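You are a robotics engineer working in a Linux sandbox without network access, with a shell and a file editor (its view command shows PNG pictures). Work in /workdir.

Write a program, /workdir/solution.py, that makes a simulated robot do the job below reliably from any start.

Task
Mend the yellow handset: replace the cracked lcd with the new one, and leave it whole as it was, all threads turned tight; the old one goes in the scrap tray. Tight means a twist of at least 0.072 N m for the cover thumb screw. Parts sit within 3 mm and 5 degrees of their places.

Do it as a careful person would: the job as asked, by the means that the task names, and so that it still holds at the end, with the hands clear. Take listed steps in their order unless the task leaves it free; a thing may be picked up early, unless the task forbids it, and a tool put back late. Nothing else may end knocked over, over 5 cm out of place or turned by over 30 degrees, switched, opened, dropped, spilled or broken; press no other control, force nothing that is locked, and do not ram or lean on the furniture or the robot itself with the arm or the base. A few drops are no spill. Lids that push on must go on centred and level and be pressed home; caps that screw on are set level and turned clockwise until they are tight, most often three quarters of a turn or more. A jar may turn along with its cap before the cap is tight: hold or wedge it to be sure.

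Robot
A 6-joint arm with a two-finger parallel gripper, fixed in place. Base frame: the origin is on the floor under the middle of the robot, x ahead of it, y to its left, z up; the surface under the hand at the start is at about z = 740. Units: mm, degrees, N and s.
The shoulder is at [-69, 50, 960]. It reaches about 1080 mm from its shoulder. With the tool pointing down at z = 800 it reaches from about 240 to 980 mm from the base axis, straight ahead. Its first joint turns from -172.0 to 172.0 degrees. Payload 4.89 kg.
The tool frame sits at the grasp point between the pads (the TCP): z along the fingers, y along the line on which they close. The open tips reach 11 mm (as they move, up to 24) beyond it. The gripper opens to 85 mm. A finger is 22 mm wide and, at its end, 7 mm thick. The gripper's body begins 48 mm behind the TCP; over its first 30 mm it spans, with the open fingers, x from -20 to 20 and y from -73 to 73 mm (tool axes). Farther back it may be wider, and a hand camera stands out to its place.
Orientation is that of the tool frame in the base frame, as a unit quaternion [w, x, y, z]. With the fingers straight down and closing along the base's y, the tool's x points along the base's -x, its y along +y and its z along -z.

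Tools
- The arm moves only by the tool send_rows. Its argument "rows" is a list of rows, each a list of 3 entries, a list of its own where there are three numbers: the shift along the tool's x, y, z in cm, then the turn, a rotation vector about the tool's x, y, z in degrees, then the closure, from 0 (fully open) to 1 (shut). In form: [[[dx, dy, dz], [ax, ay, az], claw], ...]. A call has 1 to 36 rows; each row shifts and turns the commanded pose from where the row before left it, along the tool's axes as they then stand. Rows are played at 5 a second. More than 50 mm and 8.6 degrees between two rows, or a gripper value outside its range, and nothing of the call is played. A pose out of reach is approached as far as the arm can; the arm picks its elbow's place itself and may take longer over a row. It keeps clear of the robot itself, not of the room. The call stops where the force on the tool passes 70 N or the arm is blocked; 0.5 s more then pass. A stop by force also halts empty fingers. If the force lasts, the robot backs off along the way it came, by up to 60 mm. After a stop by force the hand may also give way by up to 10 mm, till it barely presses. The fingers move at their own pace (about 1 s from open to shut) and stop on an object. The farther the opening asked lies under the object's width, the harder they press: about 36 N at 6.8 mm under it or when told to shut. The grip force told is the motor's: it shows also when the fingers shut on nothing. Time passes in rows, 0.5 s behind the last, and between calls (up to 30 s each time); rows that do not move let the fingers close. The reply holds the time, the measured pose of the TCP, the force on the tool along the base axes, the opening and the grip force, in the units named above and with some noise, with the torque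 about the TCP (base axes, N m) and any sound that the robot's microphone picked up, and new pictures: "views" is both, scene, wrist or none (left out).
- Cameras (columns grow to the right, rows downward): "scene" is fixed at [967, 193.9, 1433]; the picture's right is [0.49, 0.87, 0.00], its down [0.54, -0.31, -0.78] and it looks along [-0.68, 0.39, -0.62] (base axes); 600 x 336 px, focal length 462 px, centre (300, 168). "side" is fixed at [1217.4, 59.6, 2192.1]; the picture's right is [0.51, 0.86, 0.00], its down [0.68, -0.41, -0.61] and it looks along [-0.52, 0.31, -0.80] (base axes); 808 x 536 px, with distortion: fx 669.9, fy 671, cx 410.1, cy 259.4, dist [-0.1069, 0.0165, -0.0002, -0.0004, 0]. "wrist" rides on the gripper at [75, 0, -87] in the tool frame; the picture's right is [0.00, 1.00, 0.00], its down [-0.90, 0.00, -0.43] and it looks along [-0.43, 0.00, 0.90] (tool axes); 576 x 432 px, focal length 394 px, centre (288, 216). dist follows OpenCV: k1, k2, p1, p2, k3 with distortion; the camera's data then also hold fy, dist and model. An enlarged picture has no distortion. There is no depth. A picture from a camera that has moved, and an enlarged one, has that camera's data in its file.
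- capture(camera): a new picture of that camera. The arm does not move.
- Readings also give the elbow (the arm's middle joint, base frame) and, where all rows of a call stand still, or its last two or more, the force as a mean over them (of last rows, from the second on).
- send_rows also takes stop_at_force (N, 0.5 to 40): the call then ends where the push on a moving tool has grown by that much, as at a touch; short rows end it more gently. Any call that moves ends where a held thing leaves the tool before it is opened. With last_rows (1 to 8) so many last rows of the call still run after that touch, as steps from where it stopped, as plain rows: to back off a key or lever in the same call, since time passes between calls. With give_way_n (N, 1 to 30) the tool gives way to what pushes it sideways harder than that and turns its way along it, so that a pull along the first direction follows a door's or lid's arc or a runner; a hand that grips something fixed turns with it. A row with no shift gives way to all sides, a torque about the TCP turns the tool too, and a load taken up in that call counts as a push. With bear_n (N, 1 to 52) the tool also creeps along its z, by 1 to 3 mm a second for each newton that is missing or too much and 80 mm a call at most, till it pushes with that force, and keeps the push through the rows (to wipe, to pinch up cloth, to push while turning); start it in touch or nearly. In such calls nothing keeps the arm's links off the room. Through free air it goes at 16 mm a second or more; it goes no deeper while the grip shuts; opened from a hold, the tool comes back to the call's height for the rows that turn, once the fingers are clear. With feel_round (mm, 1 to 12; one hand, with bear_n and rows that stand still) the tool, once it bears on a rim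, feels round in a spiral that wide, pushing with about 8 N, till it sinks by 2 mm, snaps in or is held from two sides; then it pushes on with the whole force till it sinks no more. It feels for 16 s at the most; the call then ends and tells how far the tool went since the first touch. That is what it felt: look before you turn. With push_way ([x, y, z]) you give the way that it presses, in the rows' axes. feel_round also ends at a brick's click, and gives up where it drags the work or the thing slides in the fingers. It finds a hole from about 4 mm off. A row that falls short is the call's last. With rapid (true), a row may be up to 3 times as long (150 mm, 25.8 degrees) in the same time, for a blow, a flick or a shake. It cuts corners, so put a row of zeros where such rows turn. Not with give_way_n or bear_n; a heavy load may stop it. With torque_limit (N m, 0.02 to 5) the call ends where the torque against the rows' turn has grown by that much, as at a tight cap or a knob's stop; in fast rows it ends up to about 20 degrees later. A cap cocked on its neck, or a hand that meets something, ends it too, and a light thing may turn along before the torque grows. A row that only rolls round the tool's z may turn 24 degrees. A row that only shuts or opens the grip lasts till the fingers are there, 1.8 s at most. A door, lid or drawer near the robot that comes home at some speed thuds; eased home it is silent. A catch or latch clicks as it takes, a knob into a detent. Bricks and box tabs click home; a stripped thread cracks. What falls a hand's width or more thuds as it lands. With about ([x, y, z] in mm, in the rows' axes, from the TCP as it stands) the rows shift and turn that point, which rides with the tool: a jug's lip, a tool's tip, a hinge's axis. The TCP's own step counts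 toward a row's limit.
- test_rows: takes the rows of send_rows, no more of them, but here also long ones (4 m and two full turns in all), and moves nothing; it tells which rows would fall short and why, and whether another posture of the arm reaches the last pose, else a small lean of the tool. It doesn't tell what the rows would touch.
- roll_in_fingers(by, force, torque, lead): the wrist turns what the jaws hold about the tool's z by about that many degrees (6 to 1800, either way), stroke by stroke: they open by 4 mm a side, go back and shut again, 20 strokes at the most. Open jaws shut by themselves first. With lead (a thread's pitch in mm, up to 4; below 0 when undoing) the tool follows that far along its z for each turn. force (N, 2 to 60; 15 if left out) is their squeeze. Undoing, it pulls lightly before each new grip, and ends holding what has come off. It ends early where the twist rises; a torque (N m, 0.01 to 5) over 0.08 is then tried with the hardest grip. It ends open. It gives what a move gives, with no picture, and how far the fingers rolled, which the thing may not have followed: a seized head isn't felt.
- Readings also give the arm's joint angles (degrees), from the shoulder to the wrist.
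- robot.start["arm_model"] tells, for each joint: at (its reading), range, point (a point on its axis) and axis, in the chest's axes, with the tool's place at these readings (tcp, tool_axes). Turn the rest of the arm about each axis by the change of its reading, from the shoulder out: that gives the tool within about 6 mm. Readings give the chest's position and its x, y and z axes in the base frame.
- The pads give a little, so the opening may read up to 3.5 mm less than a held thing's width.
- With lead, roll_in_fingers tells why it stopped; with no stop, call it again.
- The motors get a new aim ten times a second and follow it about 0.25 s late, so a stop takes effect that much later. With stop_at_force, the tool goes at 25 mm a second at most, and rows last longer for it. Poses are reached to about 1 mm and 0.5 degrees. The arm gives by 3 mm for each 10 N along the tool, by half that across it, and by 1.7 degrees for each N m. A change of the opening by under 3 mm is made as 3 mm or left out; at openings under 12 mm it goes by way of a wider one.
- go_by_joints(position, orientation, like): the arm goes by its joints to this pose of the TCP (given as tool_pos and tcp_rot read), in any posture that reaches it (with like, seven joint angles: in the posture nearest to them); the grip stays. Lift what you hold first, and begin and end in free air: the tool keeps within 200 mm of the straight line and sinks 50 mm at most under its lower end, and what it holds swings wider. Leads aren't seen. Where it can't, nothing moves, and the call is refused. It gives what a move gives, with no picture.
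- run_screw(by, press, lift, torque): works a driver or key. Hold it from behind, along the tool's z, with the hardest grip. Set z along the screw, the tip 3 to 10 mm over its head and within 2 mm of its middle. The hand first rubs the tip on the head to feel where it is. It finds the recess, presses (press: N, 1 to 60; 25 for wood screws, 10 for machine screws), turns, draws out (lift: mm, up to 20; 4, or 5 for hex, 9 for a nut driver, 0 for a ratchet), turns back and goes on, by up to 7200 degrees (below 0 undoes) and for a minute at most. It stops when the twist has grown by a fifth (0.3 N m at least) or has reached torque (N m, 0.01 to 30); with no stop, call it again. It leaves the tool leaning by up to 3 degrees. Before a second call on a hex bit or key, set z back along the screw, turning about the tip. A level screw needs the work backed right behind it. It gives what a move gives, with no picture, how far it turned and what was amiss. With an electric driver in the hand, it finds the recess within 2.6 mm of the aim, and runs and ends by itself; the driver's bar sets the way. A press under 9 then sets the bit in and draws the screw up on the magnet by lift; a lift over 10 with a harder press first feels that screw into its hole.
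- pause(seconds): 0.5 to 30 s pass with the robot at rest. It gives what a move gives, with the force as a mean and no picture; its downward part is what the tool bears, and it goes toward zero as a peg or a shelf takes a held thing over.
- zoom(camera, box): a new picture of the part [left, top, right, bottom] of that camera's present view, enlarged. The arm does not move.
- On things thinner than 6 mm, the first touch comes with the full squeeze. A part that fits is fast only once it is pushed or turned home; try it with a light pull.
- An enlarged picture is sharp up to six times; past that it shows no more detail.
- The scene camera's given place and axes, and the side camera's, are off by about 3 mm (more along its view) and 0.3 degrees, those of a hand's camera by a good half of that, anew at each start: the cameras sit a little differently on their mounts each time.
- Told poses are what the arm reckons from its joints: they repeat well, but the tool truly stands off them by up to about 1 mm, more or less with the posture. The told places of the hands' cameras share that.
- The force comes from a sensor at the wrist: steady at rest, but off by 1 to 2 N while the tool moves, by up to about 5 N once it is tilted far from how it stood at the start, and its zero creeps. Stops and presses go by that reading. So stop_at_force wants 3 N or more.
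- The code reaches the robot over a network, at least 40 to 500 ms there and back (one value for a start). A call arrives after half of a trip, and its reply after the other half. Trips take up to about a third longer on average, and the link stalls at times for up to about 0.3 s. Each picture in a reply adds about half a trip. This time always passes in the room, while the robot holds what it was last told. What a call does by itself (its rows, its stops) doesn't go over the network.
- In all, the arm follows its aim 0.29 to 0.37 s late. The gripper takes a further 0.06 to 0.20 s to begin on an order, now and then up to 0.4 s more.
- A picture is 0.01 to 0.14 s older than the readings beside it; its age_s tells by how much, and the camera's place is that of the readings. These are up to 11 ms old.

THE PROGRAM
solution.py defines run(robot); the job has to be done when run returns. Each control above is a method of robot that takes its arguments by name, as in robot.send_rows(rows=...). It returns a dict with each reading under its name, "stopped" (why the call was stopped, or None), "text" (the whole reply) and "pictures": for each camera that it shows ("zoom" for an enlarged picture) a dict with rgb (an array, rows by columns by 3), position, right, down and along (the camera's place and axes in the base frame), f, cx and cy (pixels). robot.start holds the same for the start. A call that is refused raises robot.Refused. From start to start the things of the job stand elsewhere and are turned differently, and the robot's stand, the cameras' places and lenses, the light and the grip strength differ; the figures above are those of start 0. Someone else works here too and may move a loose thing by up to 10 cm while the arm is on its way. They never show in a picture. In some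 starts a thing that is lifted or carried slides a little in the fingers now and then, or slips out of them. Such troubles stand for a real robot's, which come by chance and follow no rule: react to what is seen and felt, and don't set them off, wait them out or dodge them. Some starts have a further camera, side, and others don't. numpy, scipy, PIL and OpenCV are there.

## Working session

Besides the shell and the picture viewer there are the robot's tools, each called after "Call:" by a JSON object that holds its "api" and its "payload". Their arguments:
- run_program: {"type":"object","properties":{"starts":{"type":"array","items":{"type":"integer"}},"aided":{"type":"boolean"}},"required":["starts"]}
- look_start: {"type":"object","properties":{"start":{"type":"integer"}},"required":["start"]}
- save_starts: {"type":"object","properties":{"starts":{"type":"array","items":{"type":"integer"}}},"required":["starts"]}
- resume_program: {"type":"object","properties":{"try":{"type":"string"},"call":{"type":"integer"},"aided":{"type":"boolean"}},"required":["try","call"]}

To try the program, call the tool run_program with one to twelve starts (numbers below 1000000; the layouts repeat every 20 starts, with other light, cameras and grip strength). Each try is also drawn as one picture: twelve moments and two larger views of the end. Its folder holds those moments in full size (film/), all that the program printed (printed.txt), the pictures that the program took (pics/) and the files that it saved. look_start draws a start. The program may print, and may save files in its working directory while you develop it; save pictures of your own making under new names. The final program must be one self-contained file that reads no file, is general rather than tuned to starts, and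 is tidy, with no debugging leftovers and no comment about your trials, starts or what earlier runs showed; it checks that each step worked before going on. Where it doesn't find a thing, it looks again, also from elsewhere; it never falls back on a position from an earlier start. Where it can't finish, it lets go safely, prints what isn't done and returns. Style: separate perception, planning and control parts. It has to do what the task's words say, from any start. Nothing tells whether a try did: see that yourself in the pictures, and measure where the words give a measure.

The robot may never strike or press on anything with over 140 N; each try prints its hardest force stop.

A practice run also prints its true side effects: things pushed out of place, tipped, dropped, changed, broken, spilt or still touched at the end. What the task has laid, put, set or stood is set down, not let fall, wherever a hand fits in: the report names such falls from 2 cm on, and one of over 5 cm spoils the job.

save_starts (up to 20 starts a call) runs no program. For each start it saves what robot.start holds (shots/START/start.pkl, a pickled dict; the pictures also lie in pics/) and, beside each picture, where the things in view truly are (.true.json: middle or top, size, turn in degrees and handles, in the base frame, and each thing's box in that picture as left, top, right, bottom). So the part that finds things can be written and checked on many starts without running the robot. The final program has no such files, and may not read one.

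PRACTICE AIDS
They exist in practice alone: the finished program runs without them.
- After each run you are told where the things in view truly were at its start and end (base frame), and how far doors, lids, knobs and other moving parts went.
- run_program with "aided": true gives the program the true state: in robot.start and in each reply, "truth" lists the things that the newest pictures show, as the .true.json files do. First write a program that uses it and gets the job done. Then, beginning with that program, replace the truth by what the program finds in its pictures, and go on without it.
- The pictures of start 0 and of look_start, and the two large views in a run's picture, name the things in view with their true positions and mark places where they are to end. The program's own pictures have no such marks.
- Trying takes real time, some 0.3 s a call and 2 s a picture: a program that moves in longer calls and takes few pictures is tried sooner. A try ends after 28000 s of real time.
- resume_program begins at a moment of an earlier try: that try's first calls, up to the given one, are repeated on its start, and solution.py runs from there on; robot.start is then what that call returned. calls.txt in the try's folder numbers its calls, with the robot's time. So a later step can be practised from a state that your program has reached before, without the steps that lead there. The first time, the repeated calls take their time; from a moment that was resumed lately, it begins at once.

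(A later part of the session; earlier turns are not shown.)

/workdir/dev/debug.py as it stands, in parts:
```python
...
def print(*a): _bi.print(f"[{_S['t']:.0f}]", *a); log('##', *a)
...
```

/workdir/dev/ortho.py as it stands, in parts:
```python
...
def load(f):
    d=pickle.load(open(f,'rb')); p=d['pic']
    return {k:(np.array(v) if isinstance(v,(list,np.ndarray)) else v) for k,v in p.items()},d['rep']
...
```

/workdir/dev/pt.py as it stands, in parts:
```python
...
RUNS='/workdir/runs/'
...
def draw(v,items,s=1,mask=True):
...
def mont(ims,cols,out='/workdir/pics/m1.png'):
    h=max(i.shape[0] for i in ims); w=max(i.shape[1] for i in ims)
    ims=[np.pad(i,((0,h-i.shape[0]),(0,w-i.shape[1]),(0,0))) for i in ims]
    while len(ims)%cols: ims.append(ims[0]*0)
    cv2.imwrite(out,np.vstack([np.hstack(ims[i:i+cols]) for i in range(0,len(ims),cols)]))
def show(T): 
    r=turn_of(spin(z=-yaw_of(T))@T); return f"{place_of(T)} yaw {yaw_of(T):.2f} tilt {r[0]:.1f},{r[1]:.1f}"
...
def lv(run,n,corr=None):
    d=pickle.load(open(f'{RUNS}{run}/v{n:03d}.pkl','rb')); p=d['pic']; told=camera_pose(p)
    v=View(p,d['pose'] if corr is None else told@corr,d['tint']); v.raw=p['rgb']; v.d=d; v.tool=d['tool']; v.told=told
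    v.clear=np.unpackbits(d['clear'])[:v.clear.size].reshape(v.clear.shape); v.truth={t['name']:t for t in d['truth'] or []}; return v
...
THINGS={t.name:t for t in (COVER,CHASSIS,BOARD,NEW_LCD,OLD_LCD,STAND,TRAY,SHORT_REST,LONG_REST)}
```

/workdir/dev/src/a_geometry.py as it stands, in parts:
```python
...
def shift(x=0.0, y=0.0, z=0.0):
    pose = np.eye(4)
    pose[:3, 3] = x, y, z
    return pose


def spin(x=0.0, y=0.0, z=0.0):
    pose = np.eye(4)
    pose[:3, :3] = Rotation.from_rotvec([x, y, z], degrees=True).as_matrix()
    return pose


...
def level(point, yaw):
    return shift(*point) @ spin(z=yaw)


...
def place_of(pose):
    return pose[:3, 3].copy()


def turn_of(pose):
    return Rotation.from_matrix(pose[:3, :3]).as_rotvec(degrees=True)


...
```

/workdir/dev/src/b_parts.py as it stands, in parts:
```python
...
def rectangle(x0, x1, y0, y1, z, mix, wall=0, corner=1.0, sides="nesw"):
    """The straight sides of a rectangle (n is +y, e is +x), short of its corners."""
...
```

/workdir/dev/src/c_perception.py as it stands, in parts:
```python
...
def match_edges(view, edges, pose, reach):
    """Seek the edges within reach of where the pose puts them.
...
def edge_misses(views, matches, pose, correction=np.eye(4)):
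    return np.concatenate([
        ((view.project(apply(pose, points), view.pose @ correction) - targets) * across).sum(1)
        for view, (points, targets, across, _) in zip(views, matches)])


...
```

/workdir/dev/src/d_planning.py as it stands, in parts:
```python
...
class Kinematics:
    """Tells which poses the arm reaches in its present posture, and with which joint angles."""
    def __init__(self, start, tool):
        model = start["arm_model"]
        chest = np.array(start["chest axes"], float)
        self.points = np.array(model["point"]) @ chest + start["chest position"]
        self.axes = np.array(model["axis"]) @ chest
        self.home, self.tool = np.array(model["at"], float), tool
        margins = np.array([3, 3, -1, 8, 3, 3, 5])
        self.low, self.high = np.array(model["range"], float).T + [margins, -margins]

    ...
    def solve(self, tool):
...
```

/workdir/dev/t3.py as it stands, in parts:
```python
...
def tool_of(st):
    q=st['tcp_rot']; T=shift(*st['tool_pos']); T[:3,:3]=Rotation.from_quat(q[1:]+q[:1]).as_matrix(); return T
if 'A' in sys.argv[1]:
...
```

View /workdir/start0/pics/000_side.png

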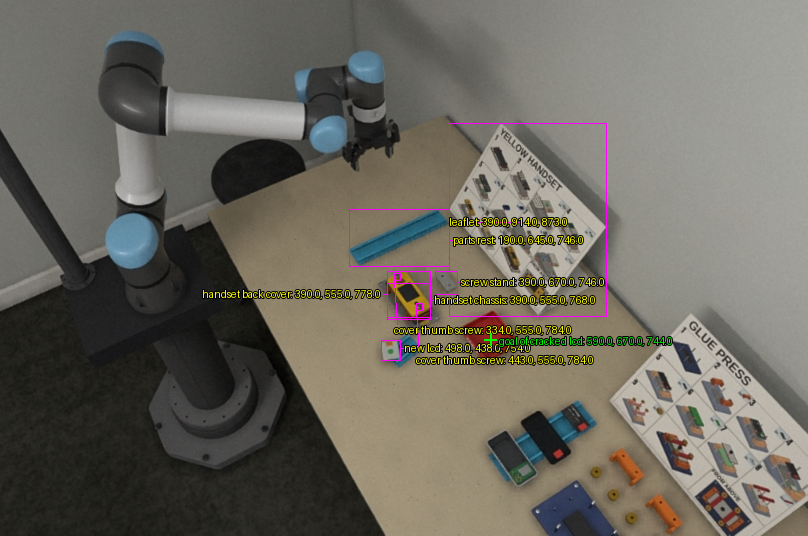

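```bash
cd /workdir; cat dev/pt.py; cat dev/lg.sh; ls runs; ls runs/017_start0 | head -30; ls runs/017_start0/pics | wc -l; nproc
```

```text
# offline helpers
import sys,pickle,time,glob,json
exec(''.join(open(f).read() for f in sorted(glob.glob('/workdir/dev/src/[a-d]_*.py'))))
np.set_printoptions(precision=2,suppress=True,linewidth=200)
RUNS='/workdir/runs/'
MOUNT=np.eye(4); MOUNT[:3,3]=75,0,-87
_a=np.radians(25.4); MOUNT[:3,:3]=np.array([[0,1,0],[-np.cos(_a),0,-np.sin(_a)],[-np.sin(_a),0,np.cos(_a)]]).T
def mkview(f,gap=85,tint=None,corr=np.eye(4)):
    d=pickle.load(open(RUNS+f+'.pkl','rb')); p=d['pic']; c=camera_pose(p)
    v=View(p,c@corr,table_tint(p['rgb']) if tint is None else tint); v.tool=c@inv(MOUNT); v.hide_fingers(v.tool,gap); v.rep=d['rep']; v.raw=p['rgb']; return v
def tint_of(f): return table_tint(pickle.load(open(RUNS+f+'.pkl','rb'))['pic']['rgb'])
PAL={0:(0,0,0),TABLE:(120,160,190),GREY:(230,230,230),DARK:(60,60,60),YELLOW:(0,230,255),ORANGE:(0,130,255),RED:(0,0,220),GREEN:(0,200,0),CYAN:(220,200,0),BLUE:(255,0,0),OTHER:(255,0,255)}
def classes(v):
    o=np.zeros(v.rgb.shape,'u1')
    for k,c in PAL.items(): o[v.colours==k]=c
    return o
def draw(v,items,s=1,mask=True):
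    im=v.raw[:,:,::-1].copy(); im=(255*(im/255.)**0.7).astype('u1')
    if mask: im[v.clear==0]=im[v.clear==0]//2+np.array([60,0,60],'u1')
    im=cv2.resize(im,None,fx=s,fy=s,interpolation=cv2.INTER_CUBIC)
    for th,T in items:
        pts,tg,ac,n=match_edges(v,th.edges,T,0.8)
        for p in v.project(apply(T,th.edges.points)): cv2.circle(im,tuple(np.round((p+.5)*s-.5).astype(int)),0 if s==1 else 1,(0,0,255),-1)
        pp=v.project(apply(T,pts)); ok=np.abs(((pp-tg)*ac).sum(1))<0.5
        for p in pp[ok]: cv2.circle(im,tuple(np.round((p+.5)*s-.5).astype(int)),0 if s==1 else 1,(0,255,0),-1)
    return im
def mont(ims,cols,out='/workdir/pics/m1.png'):
    h=max(i.shape[0] for i in ims); w=max(i.shape[1] for i in ims)
    ims=[np.pad(i,((0,h-i.shape[0]),(0,w-i.shape[1]),(0,0))) for i in ims]
    while len(ims)%cols: ims.append(ims[0]*0)
    cv2.imwrite(out,np.vstack([np.hstack(ims[i:i+cols]) for i in range(0,len(ims),cols)]))
def show(T): 
    r=turn_of(spin(z=-yaw_of(T))@T); return f"{place_of(T)} yaw {yaw_of(T):.2f} tilt {r[0]:.1f},{r[1]:.1f}"
def sf(f): return f"{show(f.pose)} sup {f.support:.2f} seen {f.seen:.2f}"
def resid(th,pairs,verbose=True):
    # mean signed miss per straight/round edge group: positive = found edge lies outside the model's
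    E=th.edges; keys=[]
    for p,n in zip(E.points,E.normals):
        keys.append((round(float(n[0])),round(float(n[1])),round(float(p@n),1),float(p[2])) if max(abs(n))>0.9999 else ('circ',int(np.sign(n[0]))*(abs(n[0])>.7),int(np.sign(n[1]))*(abs(n[1])>.7),round(p[0]/20)))
    out={}
    for v,T in pairs:
        pts,tg,ac,_=match_edges(v,E,T,0.8); m=-((v.project(apply(T,pts))-tg)*ac).sum(1); d={}
        for p,mm in zip(pts,m):
            k=keys[int(np.argmin(np.abs(E.points-p).sum(1)))]; d.setdefault(k,[]).append(mm)
        for k in dict.fromkeys(keys): out.setdefault(k,[]).append(np.median(d[k]) if len(d.get(k,[]))>=3 else np.nan)
    for k,v in out.items():
        if not np.all(np.isnan(v)): print('  ',k,np.array(v))
def lv(run,n,corr=None):
    d=pickle.load(open(f'{RUNS}{run}/v{n:03d}.pkl','rb')); p=d['pic']; told=camera_pose(p)
    v=View(p,d['pose'] if corr is None else told@corr,d['tint']); v.raw=p['rgb']; v.d=d; v.tool=d['tool']; v.told=told
    v.clear=np.unpackbits(d['clear'])[:v.clear.size].reshape(v.clear.shape); v.truth={t['name']:t for t in d['truth'] or []}; return v
def collected(run):
    out={}
    for l in open(f'{RUNS}{run}/log.txt'):
        if 'COLLECTED' in l:
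            w=l.split('COLLECTED ')[1].strip(); out.setdefault(w[:-5],[]).append(int(w[-3:]))
    return out
THINGS={t.name:t for t in (COVER,CHASSIS,BOARD,NEW_LCD,OLD_LCD,STAND,TRAY,SHORT_REST,LONG_REST)}
#!/bin/sh
# lg.sh run from_t to_t : log excerpt, duplicates and poor fits folded
awk -v a=$2 -v b=$3 '{t=substr($0,2,6)+0} t>=a && t<=b' /workdir/runs/$1/log.txt | sed -e 's/; the commanded pose.*//' -e 's/the force on the tool changed by as much as was asked/FORCE/' -e "s/'stop_at_force'/saf/" -e 's/send_rows/r/' -e 's/  */ /g' | awk '/ fit /{k=$0; sub(/ y-?[0-9].*/,"",k); n=split($0,w," "); if (w[n-2]+0<'${4:-0.5}') next; if (k==last) next; last=k} {print}' | cut -c1-190
002_start0
003_start0
004_start0
005_start0
006_start0
007_start0
008_start0
009_start0
010_start0
011_start0
012_start0
013_start0
014_start0
015_start13
015_start17
015_start2
015_start3
015_start5
015_start6
016_start0
016_start2
016_start4
017_start0
017_start2
017_start3
017_start9
018_start0
019_start0
020_start9
calls.txt
film
film.png
log.txt
pics
printed.txt
solution.py
v001.pkl
v002.pkl
v003.pkl
v004.pkl
v005.pkl
v006.pkl
v007.pkl
v008.pkl
v009.pkl
v010.pkl
v011.pkl
v012.pkl
v013.pkl
v014.pkl
v015.pkl
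v016.pkl
v017.pkl
v018.pkl
v019.pkl
v020.pkl
v021.pkl
v022.pkl
v023.pkl
136
2
```

```bash
cd /workdir; sh dev/lg.sh 017_start0 0 60 | head -60; cat > /tmp/a.py <<'E'
exec(open('/workdir/dev/pt.py').read())
ims=[]
for run in ('017_start0','017_start2'):
    for n in (3,4,5):
        v=lv(run,n); ims.append(draw(v,[],mask=False))
mont(ims,3)
E
python /tmp/a.py
```

```text
[ 1.1 c1] r2 p=[147.9, 595.2, 1049.9] j6=68.7 F=[0.4, 0.9, -0.3] Tz=-0.01 gap=85.1 ff=0.0
[ 1.1 c2] view v001 scene
[ 5.7 c3] r8 p=[336.1, 477.8, 1052.2] j6=-13.9 F=[-0.1, 0.4, -0.4] Tz=0.02 gap=85.1 ff=0.0
[ 5.7 c4] view v002 wrist
[ 5.7 c4] fit back cover ['v002'] [389.04 554.71 771.73] y0.08 t-0.3,0.0 sup 0.92 seen 0.73
[ 5.7 c4] fit back cover ['v002'] [389.14 554.77 771.6 ] y-179.89 t0.3,-0.1 sup 0.69 seen 0.73
[ 5.7 c4] > measure_handset [389.04 554.71 771.73] y0.08 t-0.3,0.0
[ 9.2 c5] r13 p=[388.6, 555.6, 881.9] j6=90.0 F=[-0.5, 0.4, 0.1] Tz=0.02 gap=85.1 ff=0.0
[ 9.2 c6] view v003 wrist
[ 9.2 c6] fit back cover ['v003'] [389.83 554.65 772.42] y0.27 t0.2,-0.4 sup 0.97 seen 0.80
[ 9.2 c6] fit back cover ['v003'] [389.74 554.48 771.98] y-179.90 t-0.0,-0.0 sup 0.70 seen 0.80
[ 12.3 c7] r11 p=[388.4, 555.3, 881.9] j6=0.0 F=[-0.8, 0.4, 0.5] Tz=0.02 gap=85.1 ff=0.1
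[ 12.3 c8] view v004 wrist
[ 12.3 c8] fit back cover ['v004'] [389.15 554.21 772.73] y179.96 t0.1,0.3 sup 0.72 seen 0.80
[ 12.3 c8] fit back cover ['v004'] [389.18 554.21 772.71] y-0.03 t-0.1,-0.3 sup 0.91 seen 0.80
[ 15.4 c9] r11 p=[388.3, 555.4, 882.0] j6=-90.0 F=[-0.3, -0.1, -0.1] Tz=0.01 gap=85.1 ff=0.1
[ 15.4 c10] view v005 wrist
[ 15.4 c10] fit back cover ['v005'] [389.86 553.62 773.23] y-179.99 t0.4,0.1 sup 0.67 seen 0.80
[ 15.4 c10] fit back cover ['v005'] [388.99 554.09 772. ] y-0.03 t0.1,-0.3 sup 0.87 seen 0.80
[ 16.8 c11] r2 p=[388.3, 555.4, 821.9] j6=-89.9 F=[-0.3, 0.6, 0.2] Tz=0.02 gap=14.4 ff=0.1
[ 20.4 c12] r23 {saf: 3.5} p=[388.3, 555.2, 807.7] j6=-89.9 F=[-0.2, 0.5, 1.0] Tz=0.03 gap=14.8 ff=0.0 stopped in row 15: FORCE
[ 21.7 c13] r3 p=[388.4, 555.1, 847.3] j6=-89.9 F=[0.3, 0.2, -0.1] Tz=0.0 gap=14.8 ff=0.0
[ 21.7 c13] > survey [Thing(name='scrap tray', size=(110, 100, 24), face=18, patc
[ 27.3 c14] r19 p=[178.9, 524.2, 1019.1] j6=62.9 F=[-0.2, 0.4, 0.9] Tz=0.0 gap=85.1 ff=0.1
[ 27.3 c15] view v006 wrist
[ 31.4 c16] r9 p=[469.1, 544.1, 1018.8] j6=41.7 F=[-0.2, 0.2, 0.6] Tz=0.01 gap=85.1 ff=0.0
[ 31.4 c17] view v007 wrist
[ 31.4 c17] fit short parts rest ['v007'] [508.27 468.04 739.99] y101.23 t0.2,0.0 sup 0.72 seen 1.00
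[ 31.4 c17] fit screw stand ['v007'] [401.51 670.08 740.28] y179.95 t-0.1,-0.0 sup 0.66 seen 0.81
[ 35.3 c18] r7 p=[298.9, 424.3, 1018.8] j6=44.7 F=[0.3, 0.6, 0.5] Tz=0.01 gap=85.1 ff=0.1
[ 35.3 c19] view v008 wrist
[ 38.7 c20] r9 p=[78.5, 614.2, 1018.8] j6=75.7 F=[-0.3, 0.4, 0.3] Tz=-0.01 gap=85.1 ff=0.1
[ 38.7 c21] view v009 wrist
[ 38.7 c21] fit long parts rest ['v009'] [189.15 644.98 740.99] y90.16 t-0.0,-0.2 sup 0.96 seen 0.59
[ 43.3 c22] r14 p=[589.0, 593.2, 1018.7] j6=38.6 F=[-0.1, 0.2, 0.5] Tz=0.01 gap=85.1 ff=0.1
[ 43.3 c23] view v010 wrist
[ 43.3 c23] fit scrap tray ['v010'] [589.78 669.77 740.13] y0.10 t-0.0,0.0 sup 1.00 seen 0.50
[ 43.3 c23] < survey set() 
[ 43.3 c23] > locate new LCD
[ 46.5 c24] r8 p=[501.4, 439.6, 849.2] j6=56.7 F=[-0.3, 0.4, 0.8] Tz=0.01 gap=85.1 ff=0.0
[ 46.5 c25] view v011 wrist
[ 48.1 c26] r4 p=[472.9, 397.0, 849.3] j6=54.5 F=[0.6, 0.5, 0.2] Tz=0.01 gap=85.1 ff=0.1
[ 48.1 c27] view v012 wrist
[ 49.9 c28] r5 p=[509.2, 479.5, 849.4] j6=59.3 F=[0.0, 0.5, 0.4] Tz=0.01 gap=85.1 ff=0.0
[ 49.9 c29] view v013 wrist
[ 49.9 c29] fit new LCD ['v012', 'v013'] [497.43 437.63 753.64] y158.83 t-0.3,-0.3 sup 1.00 seen 0.71
[ 49.9 c29] fit short parts rest ['v012', 'v013'] [507.76 468.14 741.04] y101.38 t0.0,-0.2 sup 0.72 seen 0.86
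[ 49.9 c29] fit short parts rest ['v012', 'v013'] [507.77 468.14 741.06] y101.39 t0.1,-0.2 sup 0.72 seen 0.86
[ 49.9 c29] < locate [497.43 437.63 753.64] y158.83 t-0.3,-0.3 truth [498.0, 438.0, 754.0] y159.0 t0
[ 49.9 c29] > plan_grip new LCD [497.43 437.63 753.64] y158.83 t-0.3,-0.3 -23.999999999999996
[ 49.9 c29] < plan_grip Grip([ 0. 0. 23.44] y180.00 t0.0,-0.0 w40 o51) truth [498.0, 438.0, 754.0] y159.0 t0
[ 49.9 c29] > pick new LCD Grip([ 0. 0. 23.44] y180.00 t0.0,-0.0 w40 o51)
[ 57.9 c30] r4 p=[496.7, 436.8, 806.4] j6=53.5 F=[0.0, 0.6, 0.5] Tz=0.01 gap=51.1 ff=0.1
[ 57.9 c30] > confirm new LCD
[ 57.9 c31] view v014 wrist
[ 57.9 c31] fit new LCD ['v014'] [497.12 437.26 753.39] y158.85 t-0.2,-0.3 sup 1.00 seen 0.87
[ 57.9 c31] < confirm [497.12 437.26 753.39] y158.85 t-0.2,-0.3 truth [498.0, 438.0, 754.0] y159.0 t0
[ 57.9 c31] > settle [497.22 437.06 790.83] y-21.15 t0.2,0.3
[ 59.3 c32] r3 p=[496.7, 436.9, 789.8] j6=53.5 F=[0.0, 0.0, 0.6] Tz=0.02 gap=51.1 ff=0.0
```

View /workdir/pics/m1.png

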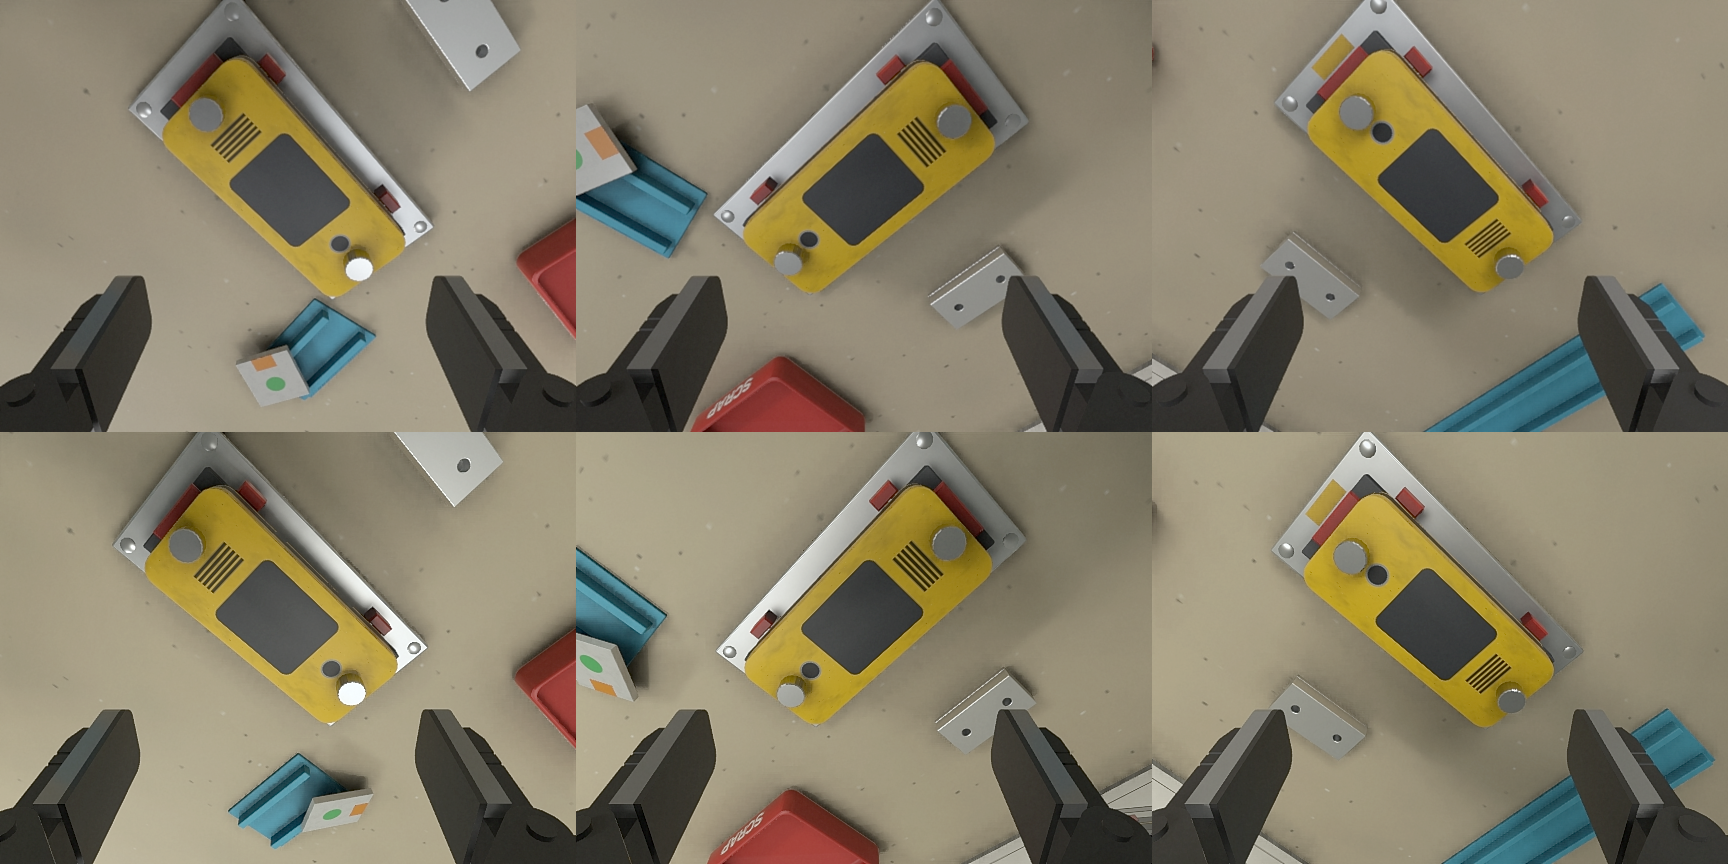

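```bash
cd /workdir; cat > /tmp/a.py <<'E'
exec(open('/workdir/dev/pt.py').read())
def finger_offset(views, tools, gap):
    misses = {"n": [], "s": []}
    for view, tool in zip(views, tools):
        frame = tool @ shift(x=-11) @ spin(y=90)
        for side, found in misses.items():
            edges = rectangle(-4, 22, -gap/2, gap/2, 0, LIGHTER, sides=side)
            m=edge_misses([view], [match_edges(view, edges, frame, 4)], frame)
            found.extend(m); print(side, m)
    return (np.median(misses["s"]) - np.median(misses["n"])) / 2, np.median(misses["s"]), np.median(misses["n"])
for run in ('017_start0','017_start2','017_start3','017_start9'):
    corr=lv(run,8).d['corr']; vs=[];ts=[]
    for n in range(2,8):
        v=lv(run,n)
        if v.d['handset'] is None and abs(v.tool[2,3]-882)<8:
            v=lv(run,n,corr); v.clear[2:-2,2:-2]=1; vs.append(v); ts.append(v.told@inv(v.d['mount']))
    print(run,len(vs),finger_offset(vs,ts,85), place_of(corr),turn_of(corr))
s=pickle.load(open('/workdir/shots/0/start.pkl','rb')); print(s.keys()); print(s['arm_model'])
w,x,y,z=s['tcp_rot']; T=shift(*s['tool_pos']); T[:3,:3]=Rotation.from_quat([x,y,z,w]).as_matrix()
K=Kinematics(s,T)
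for z in (765,800,860,1040):
  for r in (850,880,900,910,920,930,937,945):
    j=K.solve(level((60+r*np.cos(.7),r*np.sin(.7),z),0)@DOWN); print(z,r,j)
E
python /tmp/a.py; grep -n "joint 3" runs/017*/log.txt | cut -c1-420 | head
```

```text
n [0.61 0.62 0.63 0.61 0.61 0.63 0.64 0.63 0.63 0.63 0.65 0.65 0.65 0.67]
s [-2.36 -2.32 -2.37 -2.34 -2.38 -2.32 -2.39 -2.34 -2.39 -2.36 -2.37 -2.38 -2.34 -2.4 ]
n [0.63 0.62 0.64 0.64 0.67 0.63 0.64 0.65 0.67 0.64 0.67 0.68 0.71 0.76]
s [-2.39 -2.35 -2.35 -2.33 -2.39 -2.36 -2.37 -2.34 -2.4  -2.35 -2.41 -2.39 -2.39  1.99]
n [0.85 0.55 0.57 0.71 0.66 0.66 0.66 0.72 0.58 0.58 0.68 0.66 0.66 0.69]
s [-2.39 -2.34 -2.37 -2.34 -2.38 -2.37 -2.37 -2.34 -2.39 -2.35 -2.42 -2.38 -2.36 -2.37]
017_start0 3 (np.float64(-1.5069596530385407), np.float64(-2.369653383697913), np.float64(0.6442659223791687)) [-0.74 -0.12 -0.11] [-0.03  0.1   0.07]
n [-0.89 -0.86 -0.88 -0.86 -0.85 -0.85 -0.82 -0.81 -0.82 -0.8  -0.8  -0.79 -0.78 -0.77]
s [-0.39 -0.41 -0.45 -0.41 -0.39 -0.42 -0.44 -0.47 -0.43 -0.41 -0.44 -0.47 -0.47 -0.44]
n [-0.88 -0.9  -0.88 -0.87 -0.83 -0.84 -0.83 -0.8  -0.84 -0.8  -0.79 -0.87 -0.81 -0.8 ]
s [-0.39 -0.41 -0.46 -0.42 -0.39 -0.43 -0.45 -0.47 -0.46 -0.41 -0.46 -0.47 -0.49 -0.44]
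n [-0.85 -0.7   0.78 -0.98 -0.85 -0.83 -0.83 -0.79 -0.76  0.8  -0.95 -0.77 -0.8  -0.77]
s [-0.39 -0.41 -0.47 -0.42 -0.39 -0.43 -0.44 -0.45 -0.46 -0.37 -0.44 -0.48 -0.55 -0.49]
017_start2 3 (np.float64(0.19389478357241086), np.float64(-0.43666829433964616), np.float64(-0.8244578614844679)) [ 2.58 -0.19  0.68] [0.12 0.23 0.09]
n [0.62 0.65 0.69 0.67 0.72 0.67 0.77 0.72 0.8  0.55 0.69 0.67 0.76 0.74]
s [ 0.6  -1.25 -1.05 -1.08 -1.07 -1.   -0.68 -1.45 -1.15 -1.15 -1.16 -1.15 -1.2  -1.17]
n [0.73 0.86 0.68 0.84 1.24 0.75 0.74 0.72 0.75 0.7  0.77 1.59 0.62 0.76]
s [-1.03 -1.1  -1.04 -0.94 -1.17 -1.14 -1.2  -1.1  -1.19 -1.02 -1.06 -1.09 -1.14 -1.01]
n [0.65 0.64 0.66 0.66 0.66 0.66 0.71 0.7  0.69 0.71 0.71 0.72 0.73 0.75]
s [-0.94 -1.13 -1.23 -1.1  -1.15 -1.09 -1.09 -1.   -1.27 -1.26 -1.16 -1.14 -1.21 -1.16]
017_start3 3 (np.float64(-0.9229687110206493), np.float64(-1.133094602134058), np.float64(0.7128428199072405)) [ 0.18 -1.07  1.19] [0.09 0.26 0.12]
n [-1.51 -1.54 -1.51 -1.52 -1.54 -1.49 -1.47 -1.5  -1.46 -1.46 -1.06 -1.43 -1.37 -1.41]
s [ 2.87 -1.08 -0.93 -1.01 -0.91 -0.95  2.34 -1.16 -0.99 -1.07 -1.01 -1.04 -1.   -1.05]
n [-1.51 -0.89 -1.51 -1.45 -0.24 -1.57 -1.5  -1.46 -1.46 -1.48 -1.44 -1.18 -1.49 -1.45]
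s [-0.94 -1.   -0.95 -1.   -0.99 -1.   -0.99 -1.03 -1.   -1.23 -1.02 -1.11 -1.06 -0.97]
n [-1.55 -1.53 -1.55 -1.52 -1.54 -1.5  -1.47 -1.49 -1.48 -1.48 -1.45 -1.45 -1.44 -1.42]
s [-0.66 -1.01 -0.97 -1.02 -0.98 -0.97 -0.98 -0.84 -1.03 -1.08 -1.01 -1.07 -1.05 -1.09]
017_start9 3 (np.float64(0.23655731209006237), np.float64(-1.0042480400599496), np.float64(-1.4773626642400743)) [-0.24  0.43 -1.  ] [-0.03  0.07  0.05]
dict_keys(['stopped', 'text', 't', 'tool_pos', 'tcp_rot', 'wrist_force', 'torque', 'finger_gap', 'finger_force', 'joint angles', 'elbow', 'chest position', 'chest axes', 'pictures', 'arm_model'])
{'at': [68.7, 14.66, 0.0, 90.05, 104.77, 89.97, 68.69], 'range': [[-170.0, 170.0], [-95.0, 112.0], [0.0, 0.0], [2.0, 164.0], [-66.0, 273.0], [-170.0, 170.0], [-175.0, 175.0]], 'point': [[60.0, 0.0, 0.0], [-68.6, 50.1, 0.0], [-68.6, 50.1, 0.0], [92.6, 102.8, 411.2], [230.3, 456.0, 311.6], [112.0, 502.2, 311.6], [148.3, 595.4, 211.6]], 'axis': [[0.0, 0.0, 1.0], [-0.9317, 0.3633, 0.0], [0.0, 0.0, 0.0], [-0.9317, 0.3633, 0.0], [0.9317, -0.3633, 0.0], [-0.3633, -0.9317, -0.0009], [-0.0001, 0.001, -1.0]], 'slides': [False, False, False, False, False, False, False], 'tcp': [148.3, 595.6, 69.6], 'tool_axes': [[-1.0, 0.0, 0.0001], [0.0, 1.0, 0.001], [-0.0001, 0.001, -1.0]]}
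765 850 [ 31.08  62.48   0.    49.88 112.34  90.04  31.07]
765 880 [ 31.39  68.03   0.    38.53 106.54  90.04  31.38]
765 900 [ 31.59  72.78   0.    28.78 101.53  90.04  31.58]
765 910 [31.68 75.77  0.   22.62 98.37 90.04 31.67]
765 920 [31.77 80.32  0.   13.22 93.51 90.04 31.76]
765 930 None
765 937 None
765 945 None
800 850 [ 31.08  60.28   0.    48.85 109.1   90.04  31.07]
800 880 [ 31.39  65.95   0.    37.47 103.4   90.04  31.38]
800 900 [31.59 71.05  0.   27.12 98.15 90.04 31.58]
800 910 [31.68 74.46  0.   20.15 94.59 90.04 31.67]
800 920 None
800 930 None
800 937 None
800 945 None
860 850 [ 31.08  57.24   0.    45.7  102.91  90.04  31.07]
860 880 [31.39 63.59  0.   33.26 96.82 90.04 31.38]
860 900 [31.59 69.43  0.   21.6  91.01 90.04 31.58]
860 910 [31.68 74.23  0.   11.84 86.06 90.04 31.67]
860 920 None
860 930 None
860 937 None
860 945 None
1040 850 [31.08 57.6   0.   18.44 76.03 90.04 31.07]
1040 880 None
1040 900 None
1040 910 None
1040 920 None
1040 930 None
1040 937 None
1040 945 None
runs/017_start2/log.txt:614:[ 523.5 c279]     send_rows2  p=[754.2, 629.6, 796.9] j6=34.7 F=[0.4, 0.1, -0.1] Tz=-0.02 gap=39.9 ff=20.7 out of reach, approached as far as the arm can: row 2 (row 2: joint 3 at its end (1 is at the shoulder); short by 2.0 mm and 4.0 degrees)
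runs/017_start2/log.txt:615:[ 524.5 c280]     send_rows1  p=[754.2, 629.6, 796.7] j6=34.7 F=[0.9, 0.1, 0.2] Tz=-0.01 gap=39.9 ff=21.2 out of reach, approached as far as the arm can: row 1 (row 1: joint 3 at its end (1 is at the shoulder); short by 3.0 mm and 3.0 degrees)
runs/017_start2/log.txt:616:[ 525.5 c281]     send_rows1  p=[753.2, 629.0, 796.6] j6=34.5 F=[0.6, -0.2, -0.1] Tz=-0.01 gap=39.9 ff=21.0 out of reach, approached as far as the arm can: row 1 (row 1: joint 3 at its end (1 is at the shoulder); short by 3.0 mm and 3.0 degrees)
runs/017_start2/log.txt:618:[ 526.9 c282]     send_rows6  p=[751.6, 627.4, 829.2] j6=34.5 F=[0.6, -0.5, -0.8] Tz=-0.03 gap=39.9 ff=21.3 out of reach, approached as far as the arm can: row 3 (row 3: joint 3 at its end (1 is at the shoulder); short by 17.0 mm and 0.0 degrees)
runs/017_start2/log.txt:619:[ 528.1 c283]     send_rows4  p=[751.2, 626.5, 846.3] j6=34.5 F=[0.0, -1.0, -0.5] Tz=-0.03 gap=39.9 ff=20.6 out of reach, approached as far as the arm can: row 2 (row 2: joint 3 at its end (1 is at the shoulder); short by 17.0 mm and 0.0 degrees)
runs/017_start2/log.txt:620:[ 529.1 c284]     send_rows3  p=[749.8, 626.1, 855.8] j6=34.5 F=[0.6, -0.4, -0.7] Tz=-0.03 gap=39.9 ff=21.2 out of reach, approached as far as the arm can: row 1 (row 1: joint 3 at its end (1 is at the shoulder); short by 8.0 mm and 0.0 degrees)
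```

```bash
cd /workdir; cat > /tmp/a.py <<'E'
exec(open('/workdir/dev/pt.py').read())
import os
ims=[]
for run in ('017_start0','017_start2','017_start9','017_start3'):
    seen=set()
    for f in sorted(glob.glob(RUNS+run+'/v*.pkl')):
        v=lv(run,int(f[-7:-4])); L=v.d['load']
        if L and run in('017_start0','017_start2') and L[0] not in seen:
            seen.add(L[0]); th=THINGS[L[0]]; ims.append(draw(v,[(th,v.tool@L[1])])[120:,80:500]); print(run,f[-8:],L[0],show(L[1]@DOWN))
mont(ims,5)
E
python /tmp/a.py; grep -n "heard" runs/017*/log.txt | cut -c1-330 | head -20
```

```text
017_start0 v015.pkl new LCD [-0.55  0.39 23.11] yaw -179.94 tilt 0.0,-0.1
017_start0 v029.pkl back cover [ 0.06 -0.5  21.92] yaw -0.13 tilt -0.2,-0.1
017_start0 v039.pkl chassis [-0.23 -1.29 24.08] yaw -0.02 tilt 0.3,0.1
017_start0 v054.pkl main board [-0.19 -0.91 21.04] yaw 0.14 tilt 0.1,-0.1
017_start0 v065.pkl old LCD [-0.05 -0.13 23.2 ] yaw 0.20 tilt 0.0,-0.0
017_start2 v024.pkl new LCD [-0.25  0.08 23.81] yaw -0.45 tilt 0.2,0.1
017_start2 v038.pkl back cover [ 0.63  0.05 22.73] yaw -0.03 tilt 0.2,0.1
017_start2 v048.pkl chassis [ 0.14  0.3  23.23] yaw -0.09 tilt -0.2,-0.0
017_start2 v056.pkl main board [ 0.02  0.13 20.56] yaw 0.19 tilt 0.3,0.2
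017_start2 v065.pkl old LCD [ 0.09  0.54 22.79] yaw -0.29 tilt 0.1,0.1
runs/017_start0/log.txt:374:[ 365.1 c198]     send_rows14  p=[382.5, 354.9, 787.2] j6=31.3 F=[-0.1, 0.4, -0.1] Tz=0.02 gap=56.0 ff=21.0 heard: pop
runs/017_start9/log.txt:361:[ 360.2 c190]     send_rows8 {'stop_at_force': 15} p=[604.4, 462.2, 788.7] j6=119.6 F=[0.8, 0.0, -1.2] Tz=0.01 gap=56.0 ff=29.2 heard: pop stopped in row 4: the force on the tool changed by as much as was asked; the commanded pose now lies on the row's line, as far along as the tool got
```

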